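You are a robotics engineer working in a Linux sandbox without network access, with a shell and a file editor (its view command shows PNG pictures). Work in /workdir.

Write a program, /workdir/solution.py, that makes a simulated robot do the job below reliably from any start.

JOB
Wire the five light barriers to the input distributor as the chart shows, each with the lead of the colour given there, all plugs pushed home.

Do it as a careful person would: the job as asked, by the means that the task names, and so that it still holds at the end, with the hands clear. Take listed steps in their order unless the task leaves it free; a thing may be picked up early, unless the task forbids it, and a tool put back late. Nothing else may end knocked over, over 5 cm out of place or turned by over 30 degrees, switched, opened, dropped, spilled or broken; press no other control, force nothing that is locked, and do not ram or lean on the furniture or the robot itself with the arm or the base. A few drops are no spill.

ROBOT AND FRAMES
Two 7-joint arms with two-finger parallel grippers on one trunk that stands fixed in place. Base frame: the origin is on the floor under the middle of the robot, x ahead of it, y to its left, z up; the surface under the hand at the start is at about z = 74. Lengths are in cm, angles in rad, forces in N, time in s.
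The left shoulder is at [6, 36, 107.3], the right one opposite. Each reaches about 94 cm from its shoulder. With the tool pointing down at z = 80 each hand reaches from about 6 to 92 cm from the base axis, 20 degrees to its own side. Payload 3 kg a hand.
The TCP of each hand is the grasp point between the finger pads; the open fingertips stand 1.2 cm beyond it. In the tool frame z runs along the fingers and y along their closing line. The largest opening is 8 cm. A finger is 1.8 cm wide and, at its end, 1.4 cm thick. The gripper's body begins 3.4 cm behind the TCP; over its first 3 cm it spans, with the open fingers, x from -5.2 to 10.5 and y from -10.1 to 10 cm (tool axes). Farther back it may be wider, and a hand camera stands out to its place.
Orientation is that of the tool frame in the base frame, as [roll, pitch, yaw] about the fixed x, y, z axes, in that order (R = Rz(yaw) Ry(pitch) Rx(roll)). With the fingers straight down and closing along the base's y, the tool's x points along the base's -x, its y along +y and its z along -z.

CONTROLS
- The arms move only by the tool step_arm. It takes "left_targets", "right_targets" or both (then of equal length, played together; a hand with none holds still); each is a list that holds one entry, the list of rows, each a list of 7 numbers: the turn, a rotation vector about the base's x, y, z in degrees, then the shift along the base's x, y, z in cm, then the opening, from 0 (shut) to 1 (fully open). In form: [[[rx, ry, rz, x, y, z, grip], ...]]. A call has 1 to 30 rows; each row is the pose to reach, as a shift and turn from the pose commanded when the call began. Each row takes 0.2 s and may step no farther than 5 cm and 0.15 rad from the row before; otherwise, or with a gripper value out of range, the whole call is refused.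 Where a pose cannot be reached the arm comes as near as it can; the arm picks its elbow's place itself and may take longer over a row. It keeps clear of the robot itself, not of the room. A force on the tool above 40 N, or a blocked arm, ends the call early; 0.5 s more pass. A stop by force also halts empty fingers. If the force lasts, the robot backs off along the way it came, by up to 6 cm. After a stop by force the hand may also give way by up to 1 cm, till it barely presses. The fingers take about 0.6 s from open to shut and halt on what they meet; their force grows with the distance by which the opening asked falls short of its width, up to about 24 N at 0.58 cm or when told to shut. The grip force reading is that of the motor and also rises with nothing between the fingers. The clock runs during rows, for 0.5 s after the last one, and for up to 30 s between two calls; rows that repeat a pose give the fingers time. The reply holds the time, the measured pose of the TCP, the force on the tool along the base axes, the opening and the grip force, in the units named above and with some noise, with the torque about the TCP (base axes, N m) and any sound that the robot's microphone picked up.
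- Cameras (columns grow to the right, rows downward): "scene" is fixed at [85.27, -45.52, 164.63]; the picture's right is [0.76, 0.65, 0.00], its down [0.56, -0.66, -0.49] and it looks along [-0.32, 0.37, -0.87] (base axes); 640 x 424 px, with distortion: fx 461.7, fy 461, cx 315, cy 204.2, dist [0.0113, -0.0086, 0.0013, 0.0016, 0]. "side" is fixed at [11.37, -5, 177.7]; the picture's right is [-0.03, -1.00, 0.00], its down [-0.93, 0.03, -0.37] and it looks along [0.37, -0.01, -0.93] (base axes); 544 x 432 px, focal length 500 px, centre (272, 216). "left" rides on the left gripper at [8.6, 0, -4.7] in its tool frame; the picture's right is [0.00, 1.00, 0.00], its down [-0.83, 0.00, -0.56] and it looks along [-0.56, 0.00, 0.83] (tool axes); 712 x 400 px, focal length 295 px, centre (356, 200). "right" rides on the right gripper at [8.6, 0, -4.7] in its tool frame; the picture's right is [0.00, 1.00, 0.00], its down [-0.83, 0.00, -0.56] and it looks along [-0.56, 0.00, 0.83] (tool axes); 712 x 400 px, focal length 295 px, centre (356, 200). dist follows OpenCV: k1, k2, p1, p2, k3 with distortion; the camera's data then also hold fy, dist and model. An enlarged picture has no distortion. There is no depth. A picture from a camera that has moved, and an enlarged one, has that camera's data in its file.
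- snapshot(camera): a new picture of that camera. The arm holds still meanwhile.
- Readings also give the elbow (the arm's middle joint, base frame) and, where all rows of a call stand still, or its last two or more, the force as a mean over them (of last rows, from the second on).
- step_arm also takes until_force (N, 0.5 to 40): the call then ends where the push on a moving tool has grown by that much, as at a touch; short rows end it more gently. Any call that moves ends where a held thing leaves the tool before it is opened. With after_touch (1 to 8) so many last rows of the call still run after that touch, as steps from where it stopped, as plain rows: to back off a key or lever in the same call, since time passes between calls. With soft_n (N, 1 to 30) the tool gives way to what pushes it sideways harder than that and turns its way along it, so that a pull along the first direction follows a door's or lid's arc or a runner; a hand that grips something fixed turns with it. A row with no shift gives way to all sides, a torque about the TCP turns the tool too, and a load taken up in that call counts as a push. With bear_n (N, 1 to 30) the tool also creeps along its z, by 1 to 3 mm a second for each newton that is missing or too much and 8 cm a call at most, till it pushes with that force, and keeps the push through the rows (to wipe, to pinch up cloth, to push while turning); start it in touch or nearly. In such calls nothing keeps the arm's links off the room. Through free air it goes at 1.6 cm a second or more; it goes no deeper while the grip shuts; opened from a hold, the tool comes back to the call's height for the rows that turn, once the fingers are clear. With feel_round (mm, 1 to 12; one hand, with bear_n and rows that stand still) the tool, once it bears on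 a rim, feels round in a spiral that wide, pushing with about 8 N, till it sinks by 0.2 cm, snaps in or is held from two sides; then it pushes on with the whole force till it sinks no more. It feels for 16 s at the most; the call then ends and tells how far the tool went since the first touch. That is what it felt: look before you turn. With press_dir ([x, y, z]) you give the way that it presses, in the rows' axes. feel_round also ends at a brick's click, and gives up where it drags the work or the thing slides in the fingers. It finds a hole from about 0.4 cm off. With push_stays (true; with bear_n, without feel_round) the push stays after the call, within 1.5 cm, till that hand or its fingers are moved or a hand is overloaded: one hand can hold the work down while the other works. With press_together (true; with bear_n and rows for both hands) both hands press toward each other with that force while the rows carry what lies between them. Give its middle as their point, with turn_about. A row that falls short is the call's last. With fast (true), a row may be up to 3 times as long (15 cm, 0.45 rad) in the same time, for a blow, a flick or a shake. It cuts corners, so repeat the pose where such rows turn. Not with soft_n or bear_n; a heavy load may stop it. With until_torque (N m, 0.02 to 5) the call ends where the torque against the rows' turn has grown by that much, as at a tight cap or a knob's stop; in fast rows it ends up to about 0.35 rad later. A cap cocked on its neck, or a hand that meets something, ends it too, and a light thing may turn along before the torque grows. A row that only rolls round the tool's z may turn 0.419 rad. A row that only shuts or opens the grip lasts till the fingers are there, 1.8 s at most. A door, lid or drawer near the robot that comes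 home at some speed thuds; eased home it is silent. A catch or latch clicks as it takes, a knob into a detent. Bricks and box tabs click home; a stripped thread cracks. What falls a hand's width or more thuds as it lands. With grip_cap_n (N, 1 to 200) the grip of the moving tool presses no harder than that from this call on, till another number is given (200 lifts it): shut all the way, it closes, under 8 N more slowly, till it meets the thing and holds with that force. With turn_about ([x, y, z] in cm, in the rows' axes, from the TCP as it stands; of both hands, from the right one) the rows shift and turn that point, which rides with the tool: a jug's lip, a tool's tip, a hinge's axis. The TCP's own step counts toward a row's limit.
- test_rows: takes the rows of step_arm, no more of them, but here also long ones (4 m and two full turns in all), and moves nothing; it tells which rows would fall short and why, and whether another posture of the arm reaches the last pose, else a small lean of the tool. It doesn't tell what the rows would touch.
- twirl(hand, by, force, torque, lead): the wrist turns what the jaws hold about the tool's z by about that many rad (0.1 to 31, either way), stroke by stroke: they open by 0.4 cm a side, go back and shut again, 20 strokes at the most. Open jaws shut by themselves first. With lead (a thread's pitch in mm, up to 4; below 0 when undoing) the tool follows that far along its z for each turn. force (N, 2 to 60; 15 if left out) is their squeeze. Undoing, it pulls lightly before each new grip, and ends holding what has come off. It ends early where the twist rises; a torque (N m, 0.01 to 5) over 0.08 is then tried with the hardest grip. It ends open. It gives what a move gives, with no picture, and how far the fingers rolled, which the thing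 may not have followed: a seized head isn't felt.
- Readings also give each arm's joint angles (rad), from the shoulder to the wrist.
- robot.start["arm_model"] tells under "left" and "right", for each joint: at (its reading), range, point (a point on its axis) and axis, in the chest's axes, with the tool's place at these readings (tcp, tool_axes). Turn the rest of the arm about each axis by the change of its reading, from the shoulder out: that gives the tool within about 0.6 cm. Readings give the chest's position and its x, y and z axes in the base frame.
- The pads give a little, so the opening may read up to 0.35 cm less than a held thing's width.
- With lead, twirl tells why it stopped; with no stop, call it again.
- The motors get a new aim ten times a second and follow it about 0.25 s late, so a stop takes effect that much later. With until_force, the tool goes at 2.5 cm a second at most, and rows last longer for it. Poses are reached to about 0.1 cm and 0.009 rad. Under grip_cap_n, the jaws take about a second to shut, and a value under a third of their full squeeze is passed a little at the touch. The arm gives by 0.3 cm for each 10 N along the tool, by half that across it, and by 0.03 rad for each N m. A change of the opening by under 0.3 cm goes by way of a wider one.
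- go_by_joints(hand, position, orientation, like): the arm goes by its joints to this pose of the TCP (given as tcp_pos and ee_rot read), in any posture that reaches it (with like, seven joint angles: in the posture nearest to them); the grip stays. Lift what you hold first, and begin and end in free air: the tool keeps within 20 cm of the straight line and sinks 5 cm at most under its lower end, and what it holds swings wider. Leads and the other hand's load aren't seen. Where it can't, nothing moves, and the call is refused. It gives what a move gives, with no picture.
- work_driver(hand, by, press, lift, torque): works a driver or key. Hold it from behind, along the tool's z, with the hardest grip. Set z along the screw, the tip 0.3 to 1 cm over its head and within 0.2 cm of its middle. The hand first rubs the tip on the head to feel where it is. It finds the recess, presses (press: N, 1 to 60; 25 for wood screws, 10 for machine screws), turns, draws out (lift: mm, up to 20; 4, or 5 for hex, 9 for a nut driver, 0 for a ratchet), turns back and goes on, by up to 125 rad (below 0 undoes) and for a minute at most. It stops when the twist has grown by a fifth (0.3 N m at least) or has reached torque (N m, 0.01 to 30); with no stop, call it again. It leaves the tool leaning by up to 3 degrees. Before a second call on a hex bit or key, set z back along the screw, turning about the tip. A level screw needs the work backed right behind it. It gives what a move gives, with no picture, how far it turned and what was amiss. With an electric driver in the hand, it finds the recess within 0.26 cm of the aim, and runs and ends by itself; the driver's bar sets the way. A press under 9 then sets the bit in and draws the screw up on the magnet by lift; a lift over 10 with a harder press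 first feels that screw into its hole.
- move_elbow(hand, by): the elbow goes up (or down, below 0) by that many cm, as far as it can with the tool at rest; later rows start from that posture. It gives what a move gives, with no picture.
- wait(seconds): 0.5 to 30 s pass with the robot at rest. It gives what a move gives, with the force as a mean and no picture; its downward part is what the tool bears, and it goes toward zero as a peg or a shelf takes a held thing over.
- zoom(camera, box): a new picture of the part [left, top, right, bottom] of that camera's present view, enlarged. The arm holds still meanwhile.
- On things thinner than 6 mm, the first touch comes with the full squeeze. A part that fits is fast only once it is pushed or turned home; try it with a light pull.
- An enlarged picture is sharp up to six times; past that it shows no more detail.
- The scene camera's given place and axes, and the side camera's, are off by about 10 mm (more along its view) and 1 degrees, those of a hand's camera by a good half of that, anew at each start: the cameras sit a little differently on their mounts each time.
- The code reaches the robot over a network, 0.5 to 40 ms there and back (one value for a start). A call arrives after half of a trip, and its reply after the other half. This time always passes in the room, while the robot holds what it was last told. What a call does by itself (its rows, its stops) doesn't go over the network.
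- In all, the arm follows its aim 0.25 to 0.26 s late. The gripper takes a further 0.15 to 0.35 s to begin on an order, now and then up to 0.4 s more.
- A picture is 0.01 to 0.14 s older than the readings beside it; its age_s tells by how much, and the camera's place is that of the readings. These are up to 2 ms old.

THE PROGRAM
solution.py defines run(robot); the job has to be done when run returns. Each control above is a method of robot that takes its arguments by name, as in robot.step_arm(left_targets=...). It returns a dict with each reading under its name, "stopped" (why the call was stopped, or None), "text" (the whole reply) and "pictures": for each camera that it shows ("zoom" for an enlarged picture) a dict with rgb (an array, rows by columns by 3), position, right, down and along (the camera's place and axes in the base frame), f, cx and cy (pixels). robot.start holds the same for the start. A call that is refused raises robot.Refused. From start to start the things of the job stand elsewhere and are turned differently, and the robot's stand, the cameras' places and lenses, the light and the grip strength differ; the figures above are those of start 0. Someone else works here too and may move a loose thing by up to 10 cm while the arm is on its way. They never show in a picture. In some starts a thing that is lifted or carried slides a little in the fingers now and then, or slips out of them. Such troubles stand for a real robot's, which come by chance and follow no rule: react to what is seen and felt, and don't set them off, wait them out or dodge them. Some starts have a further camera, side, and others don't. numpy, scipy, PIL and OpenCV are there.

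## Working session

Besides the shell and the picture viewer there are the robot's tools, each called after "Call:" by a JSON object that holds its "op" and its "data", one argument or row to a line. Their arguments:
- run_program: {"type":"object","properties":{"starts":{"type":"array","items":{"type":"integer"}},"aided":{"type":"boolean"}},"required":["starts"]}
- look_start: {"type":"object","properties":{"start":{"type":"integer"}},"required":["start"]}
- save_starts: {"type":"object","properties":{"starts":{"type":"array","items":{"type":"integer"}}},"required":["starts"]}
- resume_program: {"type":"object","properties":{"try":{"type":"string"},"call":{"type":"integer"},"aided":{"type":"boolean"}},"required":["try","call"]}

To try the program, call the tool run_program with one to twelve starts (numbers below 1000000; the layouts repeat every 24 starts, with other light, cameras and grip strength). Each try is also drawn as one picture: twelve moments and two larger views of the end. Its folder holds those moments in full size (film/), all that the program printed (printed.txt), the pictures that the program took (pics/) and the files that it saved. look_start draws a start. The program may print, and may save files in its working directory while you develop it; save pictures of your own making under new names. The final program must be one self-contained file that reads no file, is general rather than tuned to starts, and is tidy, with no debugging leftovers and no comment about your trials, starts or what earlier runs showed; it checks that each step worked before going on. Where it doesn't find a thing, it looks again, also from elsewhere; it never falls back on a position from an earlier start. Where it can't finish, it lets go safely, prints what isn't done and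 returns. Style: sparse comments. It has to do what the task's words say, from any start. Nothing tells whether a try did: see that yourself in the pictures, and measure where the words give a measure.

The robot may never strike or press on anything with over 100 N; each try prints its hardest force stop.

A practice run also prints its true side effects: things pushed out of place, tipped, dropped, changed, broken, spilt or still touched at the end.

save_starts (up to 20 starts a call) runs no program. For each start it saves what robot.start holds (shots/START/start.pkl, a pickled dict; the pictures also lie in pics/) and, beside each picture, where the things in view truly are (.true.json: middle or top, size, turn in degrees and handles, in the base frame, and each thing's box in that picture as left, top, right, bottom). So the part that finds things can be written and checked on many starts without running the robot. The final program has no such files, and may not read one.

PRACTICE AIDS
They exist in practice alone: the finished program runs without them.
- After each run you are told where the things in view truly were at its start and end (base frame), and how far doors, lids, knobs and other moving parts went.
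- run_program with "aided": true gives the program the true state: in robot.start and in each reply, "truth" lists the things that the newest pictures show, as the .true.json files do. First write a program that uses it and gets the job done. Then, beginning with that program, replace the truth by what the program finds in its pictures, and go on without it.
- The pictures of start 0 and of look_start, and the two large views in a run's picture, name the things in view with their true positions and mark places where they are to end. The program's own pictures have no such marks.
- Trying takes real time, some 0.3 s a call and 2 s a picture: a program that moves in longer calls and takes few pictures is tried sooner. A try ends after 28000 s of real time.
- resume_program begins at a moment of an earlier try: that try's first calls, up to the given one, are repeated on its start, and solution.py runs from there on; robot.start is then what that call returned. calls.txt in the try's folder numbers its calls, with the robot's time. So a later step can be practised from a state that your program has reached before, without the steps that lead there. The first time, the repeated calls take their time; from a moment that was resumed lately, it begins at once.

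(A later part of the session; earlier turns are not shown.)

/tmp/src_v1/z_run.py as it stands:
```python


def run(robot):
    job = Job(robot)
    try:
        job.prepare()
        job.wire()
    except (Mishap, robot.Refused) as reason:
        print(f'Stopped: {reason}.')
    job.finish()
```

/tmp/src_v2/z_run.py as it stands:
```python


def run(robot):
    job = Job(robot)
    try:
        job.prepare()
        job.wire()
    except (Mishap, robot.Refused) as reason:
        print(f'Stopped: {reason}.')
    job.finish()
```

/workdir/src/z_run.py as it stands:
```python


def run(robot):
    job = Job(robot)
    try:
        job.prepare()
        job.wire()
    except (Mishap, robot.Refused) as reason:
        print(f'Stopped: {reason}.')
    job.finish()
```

```bash
cd /workdir; ls; ls dev src; wc -l src/*.py; cat dev/build.sh
```

```text
dev
pics
runs
shots
solution.py
src
start0
view
dev:
base.py
build.sh
core.py
dbg.py
e1.py
e2.py
e3.py
e4.py
e5.py
exp_common.py
layouts.py
log.sh
mont.py
pics.py
t1.py
t10.py
t2.py
t3.py
t4.py
t5.py
t6.py
t7.py
t8.py
t9.py
u.py

src:
a_head.py
b_sockets.py
c_reading.py
d_bench.py
e_plugs.py
f_layout.py
g_grasps.py
h_plans.py
m_robot.py
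p_job.py
z_run.py
  134 src/a_head.py
  114 src/b_sockets.py
  108 src/c_reading.py
   49 src/d_bench.py
  147 src/e_plugs.py
  121 src/f_layout.py
  132 src/g_grasps.py
  201 src/h_plans.py
  109 src/m_robot.py
  329 src/p_job.py
   10 src/z_run.py
 1454 total
#!/bin/bash
cd /workdir; cat src/[a-y]_*.py > dev/core.py
if [ -n "$1" ]; then cat dev/core.py "$@" > solution.py; else cat dev/core.py src/z_run.py > solution.py; fi
python3 -m py_compile solution.py && rm -rf __pycache__
```

```bash
cd /workdir; cat src/a_head.py src/b_sockets.py src/c_reading.py
```

```text
"""Wires five light barriers to the input distributor as the wiring chart shows."""
import collections
import itertools
import math
import re

import cv2
import numpy as np
from scipy import ndimage
from scipy.optimize import least_squares, minimize
from scipy.sparse import csgraph, csr_matrix
from scipy.spatial.transform import Rotation

# Lengths are in cm, angles in degrees unless named otherwise.
TABLE = 74.0
SOCKET_HEIGHT = 4.15
RING_RADIUS = 0.88
MAX_OPENING = 8.0
CAMERA_PLACE = np.array([8.6, 0.0, -4.7])
CAMERA_TILT = 34.2
HANDS = ('left', 'right')
SIDE = {'left': 1, 'right': -1}
UP = np.array([0.0, 0.0, 1.0])
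FINGERS_DOWN = np.diag([-1.0, 1.0, -1.0])


def turn(axis, degrees):
    return Rotation.from_euler(axis, degrees, degrees=True).as_matrix()


def tool_axes(angles):
    """Fingers down, turned by (yaw, pitch, roll): the camera looks toward yaw, pitch lowers its gaze."""
    return turn('ZYX', angles) @ FINGERS_DOWN


def heading(yaw):
    return np.stack([np.cos(np.radians(yaw)), np.sin(np.radians(yaw)), np.zeros(np.shape(yaw))], axis=-1)


def yaw_of(vector):
    return np.degrees(np.arctan2(vector[..., 1], vector[..., 0]))


def flat_distance(a, b):
    return np.linalg.norm((np.asarray(a) - b)[..., :2], axis=-1)


def beyond(value, limit):
    return np.maximum(value - limit, 0)


def combinations(*values):
    return np.array(list(itertools.product(*values)), float)


def wrap(degrees):
    return (degrees + 180.0) % 360.0 - 180.0


def unit(vector):
    return vector / np.linalg.norm(vector, axis=-1, keepdims=True)


def box_corners(origin, axes, *spans):
    return origin + combinations(*spans) @ np.transpose(axes)


def fill_hull(image, pixels, value):
    hull = cv2.convexHull(np.round(np.clip(pixels, -9999, 9999) * 16).astype(np.int32))
    cv2.fillConvexPoly(image, hull, value, shift=4)


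class Pose:
    def __init__(self, place, yaw=0.0, pitch=0.0, roll=0.0):
        self.place, self.angles = np.array(place, float), np.array([yaw, pitch, roll], float)
        self.axes = tool_axes(self.angles)

    def shifted(self, shift):
        return Pose(self.place + shift, *self.angles)

    def raised_to(self, height):
        return Pose([*self.place[:2], TABLE + height], *self.angles)


class View:
    """A hand camera's picture; `mount` (turn in rad, shift) corrects its stated place, `pads` stand in it."""

    def __init__(self, picture, mount=None, pads=()):
        mount = np.zeros(6) if mount is None else mount
        stated = np.column_stack([picture['right'], picture['down'], picture['along']])
        self.picture, self.pads = picture, pads
        self.axes = stated @ Rotation.from_rotvec(mount[:3]).as_matrix()
        self.place = np.asarray(picture['position']) + stated @ mount[3:]
        self.f = picture['f']
        self.centre = np.array([picture['cx'], picture['cy']]) - 0.5
        self.rgb = picture['rgb']

    def project(self, points):
        local = (np.asarray(points) - self.place) @ self.axes
        return self.centre + self.f * local[..., :2] / np.maximum(local[..., 2:], 1e-3)

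    def ray(self, pixels):
        xy = (np.asarray(pixels, float) - self.centre) / self.f
        return unit(np.concatenate([xy, np.ones_like(xy[..., :1])], -1) @ self.axes.T)

    def on_plane(self, pixels, point, normal):
        rays = self.ray(pixels)
        return self.place + rays * (((point - self.place) @ normal) / (rays @ normal))[..., None]

    def shows(self, points, margin=2):
        uv = self.project(points)
        height, width = self.rgb.shape[:2]
        return ((uv[..., 0] > margin) & (uv[..., 0] < width - 1 - margin)
                & (uv[..., 1] > margin) & (uv[..., 1] < height - 1 - margin))

    def covered_by(self, solids):
        mask = np.zeros(self.rgb.shape[:2], np.uint8)
        for corners in solids:
            if ((corners - self.place) @ self.axes[:, 2]).min() > 1:
                fill_hull(mask, self.project(corners), 1)
        return mask > 0

    def sample(self, points, image=None):
        """The picture's values at a 2-d grid of points."""
        uv = np.clip(self.project(points), -9, 9999).astype(np.float32)
        image = self.rgb if image is None else image
        return cv2.remap(image.astype(np.float32), uv[..., 0], uv[..., 1], cv2.INTER_LINEAR,
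                         borderMode=cv2.BORDER_REPLICATE)


def grid(origin, row_axis, rows, column_axis, columns):
    return (np.asarray(origin) + np.asarray(rows)[:, None, None] * row_axis
            + np.asarray(columns)[None, :, None] * column_axis)


# ---------------------------------------------------------------- sockets

class Row:
    """Five sockets side by side, listed from the robot's left to its right."""

    def __init__(self, centre, yaw, pitch):
        self.centre, self.yaw, self.pitch = np.array(centre, float), float(yaw), float(pitch)
        self.inward = heading(yaw)
        self.leftward = heading(yaw + 90)
        self.sockets = self.centre + np.outer(np.arange(2, -3, -1), self.leftward) * pitch


def ring_candidates(view):
    """Likely socket rings as rows of x, y, match and blueness of the housing."""
    step, level = 0.1, TABLE + SOCKET_HEIGHT
    offsets = np.arange(-13, 14) * step
    radius = np.hypot(*np.meshgrid(offsets, offsets))
    pattern = np.exp(-((radius - RING_RADIUS) / 0.15) ** 2) + 0.35 * np.exp(-((radius - 0.55) / 0.1) ** 2)
    light = np.sqrt(view.rgb.min(axis=2).astype(np.float32) + 4)
    ys, zs = np.arange(-55, 50, step), np.arange(-2.4, 2.41, step)
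    ahead, left = heading(0), heading(90)
    found = []
    for x in np.arange(view.place[0] + 10, 100, 2.0):
        points = grid([x, 0, level], UP, zs, left, ys)
        match = cv2.matchTemplate(view.sample(points, light), pattern.astype(np.float32), cv2.TM_CCOEFF_NORMED)
        peaks = (match > 0.4) & (match == ndimage.maximum_filter(match, 15))
        for i, j in zip(*np.nonzero(peaks)):
            point = points[i + 13, j + 13]
            if not view.shows(point, 10):
                continue
            housing = view.sample(grid(point, UP, [-1.25, 1.2], left, [-0.7, 0, 0.7])).mean(axis=(0, 1))
            place = view.on_plane(view.project(point), level * UP, UP)
            if abs((place - point) @ ahead) < 2.5:
                found.append([place[0], place[1], match[i, j], (housing[2] - housing[0]) / (housing.sum() + 10)])
    kept = []
    for candidate in sorted(found, key=lambda c: -c[2]):
        if all(math.dist(candidate[:2], other[:2]) > 1.5 for other in kept):
            kept.append(candidate)
    return np.array(kept[:60]).reshape(-1, 4)


def find_row(view, blue):
    """The barriers' row (blue housings) or the distributor's, roughly; None if it isn't seen whole."""
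    rings = ring_candidates(view)
    rings = rings[(rings[:, 3] > 0.16) == blue]
    best, best_score = None, 2.5
    for first, last in itertools.permutations(rings[:, :2], 2):
        span = first - last
        if not (13 < np.linalg.norm(span) < 26 and abs(wrap(yaw_of(span) - 90)) < 30):
            continue
        expected = first - np.outer(np.arange(5) / 4, span)
        distance = np.linalg.norm(expected[:, None] - rings[None, :, :2], axis=2)
        if distance.min(axis=1).max() > 0.6:
            continue
        members = rings[distance.argmin(axis=1)]
        if members[:, 2].sum() > best_score:
            best_score = members[:, 2].sum()
            best = Row([*members[:, :2].mean(axis=0), TABLE + SOCKET_HEIGHT], yaw_of(span) - 90,
                       np.linalg.norm(span) / 4)
    return best


def ring_pixel(view, row, guess):
    """The exact pixel of the middle of the ring near `guess`, or None."""
    step = 0.05
    offsets = np.arange(-26, 27) * step
    radius = np.hypot(*np.meshgrid(offsets, offsets))
    pattern = np.exp(-((radius - RING_RADIUS) / 0.13) ** 2) + 0.35 * np.exp(-((radius - 0.55) / 0.08) ** 2)
    light = np.sqrt(view.rgb.min(axis=2).astype(np.float32) + 4)
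    wide = np.arange(-62, 63) * step
    points = grid(guess, UP, wide, row.leftward, wide)
    match = cv2.matchTemplate(view.sample(points, light), pattern.astype(np.float32), cv2.TM_CCOEFF_NORMED)
    i, j = np.unravel_index(match.argmax(), match.shape)
    centre = points[i + 26, j + 26]
    if match[i, j] < 0.45 or not view.shows(centre, 25):
        return None
    angles = np.linspace(0, 2 * np.pi, 48, endpoint=False)
    spokes = np.outer(np.cos(angles), row.leftward) + np.outer(np.sin(angles), UP)
    radii = np.arange(0.66, 1.2, 0.01)
    design = np.column_stack([np.cos(angles), np.sin(angles), np.ones(48)])
    for _ in range(2):
        profile = view.sample(centre + spokes[:, None] * radii[None, :, None], light)
        weight = np.clip(profile - (0.5 * profile.max(1) + 0.5 * profile.min(1))[:, None], 0, None) + 1e-6
        ridge = (weight * radii).sum(1) / weight.sum(1)
        fit = least_squares(lambda p: design @ p - ridge, [0, 0, RING_RADIUS], loss='soft_l1', f_scale=0.02)
        centre = centre + fit.x[0] * row.leftward + fit.x[1] * UP
    return view.project(centre) if np.median(np.abs(fit.fun)) < 0.035 else None


def adjust(sightings, rows, mounts):
    """Fits both rows and both camera mounts to sightings of (hand, picture, socket index, pixel)."""
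    def unpack(p):
        return ({hand: Row(p[5 * k:5 * k + 3], p[5 * k + 3], p[5 * k + 4]) for k, hand in enumerate(HANDS)},
                {hand: p[10 + 6 * k:16 + 6 * k] for k, hand in enumerate(HANDS)})

    def misfit(p):
        new_rows, new_mounts = unpack(p)
        views, errors = {}, []
        for hand, picture, index, pixel in sightings:
            if id(picture) not in views:
                views[id(picture)] = View(picture, new_mounts[hand])
            errors.append((views[id(picture)].project(new_rows[hand].sockets[index]) - pixel) / 0.3)
        errors += [mount / np.repeat([0.015, 0.8], 3) for mount in new_mounts.values()]
        errors += [[(row.centre[2] - TABLE - SOCKET_HEIGHT) / 0.5] for row in new_rows.values()]
        return np.concatenate(errors)

    start = np.concatenate([[*rows[hand].centre, rows[hand].yaw, rows[hand].pitch] for hand in HANDS]
                           + [mounts[hand] for hand in HANDS])
    scale = np.concatenate([np.ones(10), np.tile(np.repeat([0.02, 1.0], 3), 2)])
    fit = least_squares(misfit, least_squares(misfit, start, x_scale=scale).x, x_scale=scale,
                        loss='soft_l1', f_scale=2.0)
    return (*unpack(fit.x), 0.3 * float(np.median(np.abs(fit.fun[:2 * len(sightings) + 1]))))



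# ---------------------------------------------------------------- colours and print

# The leads' colours as multiples of a neutral background.
TINTS = {'red': (1.24, 0.45, 0.43), 'yellow': (1.47, 1.23, 0.39), 'green': (0.49, 0.97, 0.56),
         'blue': (0.48, 0.69, 1.2)}
COLOURS = (*TINTS, 'black')
DIGIT_STROKES = (
    ((1, 4), (10, 1), (10, 19), (1, 19), (19, 19)),
    ((2, 5), (5, 1), (14, 1), (18, 5), (15, 10), (1, 19), (19, 19)),
    ((2, 4), (6, 1), (14, 1), (18, 5), (14, 9), (8, 10), (15, 10), (19, 15), (14, 19), (6, 19), (1, 15)),
    ((14, 20), (14, 0), (0, 14), (20, 14)),
    ((18, 1), (4, 1), (3, 10), (10, 7), (16, 9), (19, 14), (16, 18), (7, 19), (1, 16)))


def hue_and_saturation(ratio):
    red, green, blue = np.moveaxis(np.asarray(ratio, np.float32), -1, 0)
    a, b = red - 0.5 * (green + blue), 0.866 * (green - blue)
    return np.degrees(np.arctan2(b, a)), np.hypot(a, b) / ((red + green + blue) / 3 + 0.15)


def colour_shares(ratio):
    """How much of each pixel has each lead's colour (0 to 1), from its ratio to the background."""
    hue, saturation = hue_and_saturation(ratio)
    shares = {}
    for colour, tint in TINTS.items():
        own_hue, own_saturation = hue_and_saturation(tint)
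        shares[colour] = (np.clip(1.6 * saturation / own_saturation - 0.3, 0, 1)
                          * np.clip((32 - np.abs(wrap(hue - own_hue))) / 14, 0, 1))
    shares['black'] = np.clip((0.86 - ratio.max(axis=-1)) / 0.32, 0, 1) * (1 - np.max(list(shares.values()), axis=0))
    return shares


def trimmed(ink):
    rows, columns = np.nonzero(ink)
    return ink[rows.min():rows.max() + 1, columns.min():columns.max() + 1]


def digit_scores(text):
    """How well the digit of a two-character mask, such as B3, matches each of 1 to 5."""
    def standard(ink):
        shape = cv2.GaussianBlur(cv2.resize(trimmed(ink).astype(np.float32), (20, 28)), (0, 0), 1.2)
        return unit((shape - shape.mean()).ravel() + 1e-6)

    if text.sum() < 50:
        return np.zeros(5)
    text = trimmed(text)
    digit = standard(text[:, int(0.57 * text.shape[1]):])
    drawn = [cv2.polylines(np.zeros((110, 80), np.uint8), [np.array(strokes) * (3, 4) + 10], False, 1, 13)
             for strokes in DIGIT_STROKES]
    return np.array([digit @ standard(shape) for shape in drawn])


def best_order(scores, margin):
    """The one-to-one choice of a column for each row, or None if the runner-up comes close."""
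    orders = np.array(list(itertools.permutations(range(5))))
    totals = np.asarray(scores)[np.arange(5), orders].sum(axis=1)
    second, first = np.argsort(totals)[-2:]
    return orders[first] if totals[first] - totals[second] > margin else None


def largest_patch(mask):
    labels, count = ndimage.label(mask)
    return labels == 1 + np.argmax(np.bincount(labels.ravel(), minlength=2)[1:]) if count else mask


def bright_part(image):
    return cv2.threshold(image.astype(np.uint8), 0, 1, cv2.THRESH_OTSU)[1] > 0


def read_labels(view, row):
    """The indices of the row's sockets in the order of the numbers printed over them, or None."""
    scores = []
    for socket in row.sockets:
        points = grid(socket, UP, np.arange(3.4, 1.0, -0.025), row.leftward, np.arange(1.8, -1.8, -0.025))
        label = largest_patch(bright_part(view.sample(points)[..., 0]))
        scores.append(digit_scores(ndimage.binary_fill_holes(label) & ~label))
    numbers = best_order(scores, 0.2)
    return None if numbers is None else np.argsort(numbers)


def read_chart(view, points):
    """{colour: (barrier index, input index)} from the chart seen about the grid of points, or None."""
    image = view.sample(points) * view.shows(points, 0)[..., None]
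    paper = cv2.dilate(cv2.blur(image, (3, 3)), np.ones((61, 61), np.uint8)) + 1
    ratio = image / paper
    labels, _ = ndimage.label(ratio.min(axis=2) < 0.58)
    barriers, inputs, colours = [], [], []
    for index, box in enumerate(ndimage.find_objects(labels), 1):
        line = labels[box] == index
        height, width = line.shape
        if width < 0.3 * image.shape[1] or height > 0.35 * width:
            continue
        text = ndimage.binary_fill_holes(line) & ~line
        ends = digit_scores(text[:, :width // 5]), digit_scores(text[:, -width // 5:])
        if min(ends[0].max(), ends[1].max()) > 0.5:
            middle = np.s_[:, width // 4:-width // 4]
            shares = colour_shares(1.3 * ratio[box][middle][line[middle]])
            barriers.append(ends[0])
            inputs.append(ends[1])
            colours.append([shares[colour].mean() for colour in COLOURS])
    if len(colours) != 5:
        return None
    orders = [best_order(colours, 0.4), best_order(barriers, 0.2), best_order(inputs, 0.2)]
    if any(order is None for order in orders):
        return None
    return {COLOURS[colour]: (int(barrier), int(port)) for colour, barrier, port in zip(*orders)}
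```

```bash
cd /workdir; cat src/d_bench.py src/e_plugs.py src/f_layout.py
```

```text
# ---------------------------------------------------------------- bench

CELL = 0.2
BENCH_DEPTH, BENCH_LEFT, BENCH_RIGHT = 29.6, 49.0, -53.0
HOUSING_HEIGHT = 8.0


class Bench:
    """The frame at the foot of the devices' faces (inward, leftward, up) and maps laid out in it."""

    corner = np.array([-42.0, -60.0])
    shape = (300, 600)

    def __init__(self, rows):
        self.rows = rows
        self.yaw = float(np.mean([row.yaw for row in rows.values()]))
        self.axes = turn('z', self.yaw)
        self.origin = np.array([*np.mean([row.centre[:2] for row in rows.values()], axis=0), TABLE])
        self.solids = []
        for row in rows.values():
            foot, axes, half = np.array([*row.centre[:2], TABLE]), turn('z', row.yaw), 2 * row.pitch
            self.solids.append(box_corners(foot, axes, (0, 7), (-half - 2.4, half + 2.4), (0, HOUSING_HEIGHT)))
            self.solids.append(box_corners(foot, axes, (-0.6, 7), (-half - 4.5, half + 4.5), (0, 1.2)))
        self.cells = self.world(np.dstack([*self.corner[:, None, None] + CELL * np.indices(self.shape),
                                           np.zeros(self.shape)]))
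        inward, leftward, _ = np.moveaxis(self.local(self.cells), -1, 0)
        self.heights = np.where((leftward > BENCH_LEFT) | (leftward < BENCH_RIGHT), 60.0,
                                np.clip(10 * (inward - 11.5), 0, 30)).astype(np.float32)
        for solid in self.solids[::-1]:
            self.draw(self.heights, solid, float(solid[:, 2].max() - TABLE))

    def world(self, places):
        return self.origin + np.asarray(places, float) @ self.axes.T

    def local(self, points):
        return (np.asarray(points, float) - self.origin) @ self.axes

    def index(self, points):
        cells = np.rint((self.local(points)[..., :2] - self.corner) / CELL).astype(int)
        return np.clip(cells[..., 0], 0, self.shape[0] - 1), np.clip(cells[..., 1], 0, self.shape[1] - 1)

    def draw(self, image, points, value):
        fill_hull(image, ((self.local(points)[:, :2] - self.corner) / CELL)[:, ::-1], value)

    def carries(self, points):
        inward, leftward, _ = np.moveaxis(self.local(points), -1, 0)
        return (inward > -BENCH_DEPTH) & (inward < 7) & (leftward < BENCH_LEFT) & (leftward > BENCH_RIGHT)


# ---------------------------------------------------------------- plugs

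PLUG_RADIUS, PLUG_LENGTH, NOSE_LENGTH, COLLAR_END = 0.75, 6.1, 1.25, 2.45
CABLE_RADIUS, CABLE_LENGTH = 0.22, 49.0
NOSE, COLLAR, BODY, HALO = 1, 2, 3, 4
# Convex parts of a plug, each with (distance from the tip, radius) of its rings.
PLUG_PARTS = ((NOSE, ((0, 0.38), (0.15, 0.5), (1.25, 0.5))), (COLLAR, ((1.25, 0.75), (2.45, 0.75))),
              (BODY, ((2.45, 0.75), (4.9, 0.75), (5.3, 0.45))), (BODY, ((5.3, 0.45), (6.1, 0.32))))
CIRCLE = np.array([[math.cos(a), math.sin(a)] for a in np.linspace(0, 2 * math.pi, 20, endpoint=False)])


class Plug:
    def __init__(self, colour, tip, direction):
        self.colour, self.tip, self.direction = colour, np.asarray(tip, float), direction
        self.yaw = math.degrees(math.atan2(direction[1], direction[0]))
        self.side = np.array([-direction[1], direction[0], 0]) / math.hypot(direction[0], direction[1])
        self.middle = self.at(3.5)
        self.quality = 0.0

    def at(self, distance):
        return self.tip - distance * self.direction

    def moved(self, along=0.0, aside=0.0, swing=0.0):
        """Shifted, with the tip then swung by so many cm about the middle."""
        direction = unit(3.5 * self.direction + swing * self.side)
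        middle = self.middle + along * self.direction + aside * self.side
        return Plug(self.colour, middle + 3.5 * direction, direction)

    def parts(self, margin=0.0):
        (a, b, c), (x, y, _) = self.direction, self.side
        circle = CIRCLE @ np.array([self.side, [-c * y, c * x, a * y - b * x]])
        return [(kind, np.concatenate([self.at(s) + (radius + margin) * circle for s, radius in rings]))
                for kind, rings in PLUG_PARTS]


class Socket(Plug):
    """A socket, as the plug that belongs in it lies when it is home."""

    def __init__(self, name, colour, mouth, inward):
        super().__init__(colour, mouth + NOSE_LENGTH * inward, inward)
        self.name = name


class Evidence:
    """What a view shows of the leads: the colour shares of those pixels that have the table behind them."""

    def __init__(self, view, bench, hidden=()):
        self.view = view
        height, width = view.rgb.shape[:2]
        pixels = np.dstack(np.meshgrid(np.arange(width), np.arange(height)))
        self.valid = (~view.covered_by([*hidden, *view.pads, *bench.solids])
                      & bench.carries(view.on_plane(pixels, bench.origin + 0.5 * UP, UP)))
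        rgb = cv2.GaussianBlur(view.rgb.astype(np.float32), (0, 0), 0.6)
        ratio = rgb / (np.median(rgb[self.valid | (self.valid.sum() < 5000)][::7], axis=0) + 1)
        grey = cv2.resize(np.where(self.valid, ratio.mean(axis=2), 1), None, fx=0.25, fy=0.25,
                          interpolation=cv2.INTER_AREA)
        size = 1 + 2 * int(0.45 * view.f / max(view.place[2] - TABLE, 8))
        level = cv2.blur(cv2.morphologyEx(grey, cv2.MORPH_CLOSE, np.ones((size, size))), (size, size))
        self.shares = colour_shares(ratio / np.clip(cv2.resize(level, (width, height)), 0.6, 1.5)[..., None])
        for share in self.shares.values():
            share *= self.valid


class Matcher:
    """Compares poses near that of a plug with the evidence."""

    def __init__(self, evidence, plug, reach=5.0):
        self.view = view = evidence.view
        pixels = view.project(box_corners(plug.middle, np.eye(3), (-reach, reach), (-reach, reach), (-1, 1)))
        low = np.maximum(pixels.min(axis=0), -30)
        high = np.maximum(np.minimum(pixels.max(axis=0), np.add(view.rgb.shape[1::-1], 30)), low + 10)
        self.scale = max(1.0, 16 * ((plug.middle - view.place) @ view.axes[:, 2]) / view.f)
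        self.low, size = low, tuple(np.minimum((high - low) * self.scale, 700).astype(int))
        warp = np.column_stack([self.scale * np.eye(2), -self.scale * low])
        self.own, self.dark, self.valid = (
            cv2.warpAffine(image.astype(np.float32), warp, size)
            for image in (evidence.shares[plug.colour], evidence.shares['black'], evidence.valid))
        self.gains = {NOSE: self.dark - 0.5 * self.valid, BODY: self.own - 0.5 * self.valid,
                      COLLAR: -np.maximum(self.own, 0.4 * self.dark)}
        self.area = np.count_nonzero(self.draw(plug)) + 1

    def draw(self, plug, halo=False):
        labels = np.zeros(self.own.shape, np.uint8)
        parts = sorted(plug.parts(), key=lambda part: -np.linalg.norm(part[1][0] + part[1][-10] - 2 * self.view.place))
        if halo:
            parts = [(HALO, points) for _, points in plug.parts(0.7)] + parts
        for kind, points in parts:
            fill_hull(labels, (self.view.project(points) - self.low) * self.scale, kind)
        return labels

    def score(self, plug):
        labels = self.draw(plug)
        return sum(float(gain[labels == kind].sum()) for kind, gain in self.gains.items()) / self.area

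    def fit(self, plug, step=0.4):
        values = np.zeros(3)
        for size in (step, -step / 2):
            simplex = values + size * np.vstack([np.zeros(3), np.eye(3)])
            values = minimize(lambda v: -self.score(plug.moved(*v)), values, method='Nelder-Mead',
                              options=dict(initial_simplex=simplex, xatol=0.02, fatol=0.002, maxfev=120)).x
        return self.judge(plug.moved(*values))

    def judge(self, plug):
        """Gives the plug its quality, which is near 1 where the picture shows all its parts."""
        labels = self.draw(plug, halo=True)

        def mean(image, kind, unseen):
            part = labels == kind
            return float((image[part].sum() + 3 * unseen) / (self.valid[part].sum() + 3))

        seen = self.valid[labels == BODY].sum() / (np.count_nonzero(labels == BODY) + 1)
        plug.quality = min(1.0, 2 * seen) * (
            mean(self.own, BODY, 0) - 0.6 * mean(self.own, HALO, 0) - 0.5 * mean(self.own, COLLAR, 0)
            - 0.4 * (1 - mean(self.dark, NOSE, 0.5)))
        return plug


def gap_at(evidence, socket):
    """How far the plug in the socket stands out from home, by its collar's rear edge; None if it isn't seen there."""
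    toward = unit((evidence.view.place - socket.middle) * np.abs(socket.side + UP))
    distances = np.arange(1.6, 4.9, 0.02)
    ridge = grid(socket.tip + 0.68 * toward, -socket.direction, distances, socket.side, np.linspace(-0.35, 0.35, 9))
    profile = evidence.view.sample(ridge).mean(axis=1)
    unlike_body = np.linalg.norm(profile - np.median(profile[distances > 4.1], axis=0), axis=1)
    edge = ndimage.gaussian_filter1d(unlike_body, 4, order=1)[distances < 4.0].argmin()
    gap = distances[edge] - COLLAR_END
    plug = socket.moved(-gap)
    return gap if Matcher(evidence, plug).judge(plug).quality > 0.25 else None


def find_plugs(evidence, bench, colour, region):
    """Plugs of that colour that lie on the bench, in the region of its map."""
    level = bench.cells + PLUG_RADIUS * UP
    share = evidence.view.sample(level, evidence.shares[colour]) * evidence.view.shows(level)
    disc = cv2.getStructuringElement(cv2.MORPH_ELLIPSE, (5, 5))
    thick = cv2.GaussianBlur(cv2.morphologyEx(share, cv2.MORPH_OPEN, disc), (0, 0), 0.8 / CELL)
    peaks = np.argwhere((thick > 0.2) & (thick == ndimage.maximum_filter(thick, 9)) & region)
    found = []
    for peak in sorted(map(tuple, peaks), key=lambda cell: -thick[cell])[:8]:
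        guesses = [Plug(colour, level[peak] + 3.8 * heading(yaw), heading(yaw)) for yaw in range(0, 360, 15)]
        matcher = Matcher(evidence, guesses[0])
        guess = max(guesses, key=matcher.score)
        if matcher.judge(guess).quality > 0.1:
            found.append(matcher.fit(guess))
    return found


# ---------------------------------------------------------------- layout

# A seated plug's cable may still be off the table this far from it.
ARCH_LENGTH = 16.0


def cheapest_paths(cost, start):
    """The cost of the way from a cell to each other cell of a map, and each cell's predecessor."""
    nodes = np.arange(cost.size).reshape(cost.shape)
    pairs = [(nodes[:, :-1], nodes[:, 1:], 1), (nodes[:-1], nodes[1:], 1),
             (nodes[:-1, :-1], nodes[1:, 1:], 1.41), (nodes[:-1, 1:], nodes[1:, :-1], 1.41)]
    first, second = (np.concatenate([pair[k].ravel() for pair in pairs]) for k in (0, 1))
    steps = np.concatenate([np.full(pair[0].size, pair[2] * CELL / 2) for pair in pairs])
    graph = csr_matrix((steps * (cost.flat[first] + cost.flat[second]), (first, second)), (cost.size,) * 2)
    return csgraph.dijkstra(graph, directed=False, indices=nodes[start], return_predecessors=True)


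class Layout:
    """Where the loose plugs and the cables lie, each part of the bench taken from its steepest view."""

    def __init__(self, bench, views, seated):
        self.bench, self.seated = bench, seated
        self.loose, self.unseen = [], []
        hidden = [np.concatenate([points for _, points in plug.parts(0.3)]) for plug in seated]
        evidences = [Evidence(view, bench, hidden) for view in views]
        level = bench.cells + 0.3 * UP
        slants = np.array([np.where(e.view.shows(level, 15) & (e.view.sample(level, e.valid) > 0.5), 0, 9)
                           + flat_distance(level, e.view.place) / (e.view.place[2] - TABLE)
                           + 0.01 * (e.view.place[2] - TABLE) for e in evidences])
        self.find_loose(evidences, (slants < slants.min(axis=0) + 0.1) & (bench.local(level)[..., 0] < 4))
        for evidence, plug in itertools.product(evidences, self.loose):
            for kind, points in plug.parts(0.3):
                fill_hull(evidence.shares[plug.colour], evidence.view.project(points), 0)
                if kind != BODY:
                    fill_hull(evidence.shares['black'], evidence.view.project(points), 0)
        self.cables = {colour: np.choose(slants.argmin(axis=0), [e.view.sample(level, e.shares[colour])
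                                                                 * e.view.shows(level) for e in evidences])
                       for colour in COLOURS}
        self.traces = {colour: self.trace(colour) for colour in COLOURS if self.ends(colour)}
        self.mend_black()
        self.any_cable = np.max(list(self.cables.values()), axis=0)
        self.foreign = {colour: np.max([share for other, share in self.cables.items() if other != colour], axis=0)
                        for colour in COLOURS}
        self.room = {colour: CELL * ndimage.distance_transform_edt(self.foreign[colour] < 0.4) for colour in COLOURS}
        self.aloft = np.max([np.zeros(bench.shape)] + [self.cables[plug.colour] * (
            flat_distance(level, plug.at(PLUG_LENGTH)) < ARCH_LENGTH) for plug in seated], axis=0)

    def find_loose(self, evidences, regions):
        found = [plug for evidence, region in zip(evidences, regions) for colour in self.unfinished()
                 for plug in find_plugs(evidence, self.bench, colour, region)]
        for plug in sorted(found, key=lambda plug: -plug.quality):
            if (plug.quality > 0.42 and len(self.ends(plug.colour)) < 2
                    and all(math.dist(plug.middle, other.middle) > (3 if other.colour == plug.colour else 1.1)
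                            for other in self.loose)):
                self.loose.append(plug)

    def mend_black(self):
        """Shadows pass for black, so off its course only deep black is that cable; over noses it can't be seen."""
        course, fronts = np.zeros((2, *self.bench.shape), np.uint8)
        course[self.bench.index(self.traces.get('black', np.empty((0, 3))))] = 1
        for plug in self.loose:
            self.bench.draw(fronts, np.concatenate([points for _, points in plug.parts()[:2]]), 1)
        near = ndimage.distance_transform_edt(course == 0)
        black = self.cables['black']
        self.cables['black'] = np.maximum(black * ((black > 0.85) | (near < 2.5)), fronts * (near < 1.5))

    def unfinished(self):
        return [colour for colour in COLOURS if sum(plug.colour == colour for plug in self.seated) < 2]

    def ends(self, colour):
        return [plug for plug in self.loose + self.seated + self.unseen if plug.colour == colour]

    def missing(self):
        return [colour for colour in COLOURS if len(self.ends(colour)) < 2]

    def other_end(self, plug):
        return next((other for other in self.ends(plug.colour) if other is not plug), None)

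    def trace(self, colour):
        """The cable's course from the first of its known ends to the second, or as far as it is seen."""
        boots = [self.bench.index(plug.at(PLUG_LENGTH + 0.3)) for plug in self.ends(colour)]
        own, hidden = np.clip(1.5 * np.array([self.cables[colour], np.max(list(self.cables.values()), axis=0)]), 0, 1)
        costs, before = cheapest_paths(1 + (1 - own) * (14 - 9 * hidden), boots[0])
        if len(boots) == 2:
            path = [np.ravel_multi_index(boots[1], own.shape)]
        else:
            away = np.linalg.norm(self.bench.cells - self.bench.cells[boots[0]], axis=2)
            path = [np.argmax(3.5 * away.ravel() - costs)]
        while before[path[-1]] >= 0:
            path.append(before[path[-1]])
        return self.bench.cells.reshape(-1, 3)[path[::-1]]

    def guess_missing(self):
        """Puts a stand-in for each unseen plug where its cable would end if it ran straight on."""
        for colour in self.missing():
            course = self.traces.get(colour, [])
            if len(course) > 30:
                direction = unit(course[-1] - course[-20])
                rest = max(CABLE_LENGTH - np.linalg.norm(np.diff(course[::5], axis=0), axis=1).sum(), 1)
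                self.traces[colour] = np.vstack([course, course[-1] + np.outer(np.arange(CELL, rest, CELL), direction)])
                self.unseen.append(Plug(colour, self.traces[colour][-1] + PLUG_LENGTH * direction + PLUG_RADIUS * UP,
                                        direction))

    def lying_over(self, colour):
        """The colours of the other leads that cross on top of this one."""
        cells = self.bench.index(self.traces[colour])
        return {other for other in self.unfinished() if other != colour
                and np.clip(self.cables[other][cells] - self.cables[colour][cells] - 0.1, 0, 1).sum() > 0.5}

    def heights(self, without):
        """A map of how high the solid things stand, but for one plug."""
        heights = self.bench.heights.copy()
        for plug in self.loose + self.seated:
            if plug is not without:
                top = np.zeros_like(heights)
                for _, points in plug.parts():
                    self.bench.draw(top, points, float(points[:, 2].max() - TABLE))
                np.maximum(heights, top, out=heights)
        return heights
```

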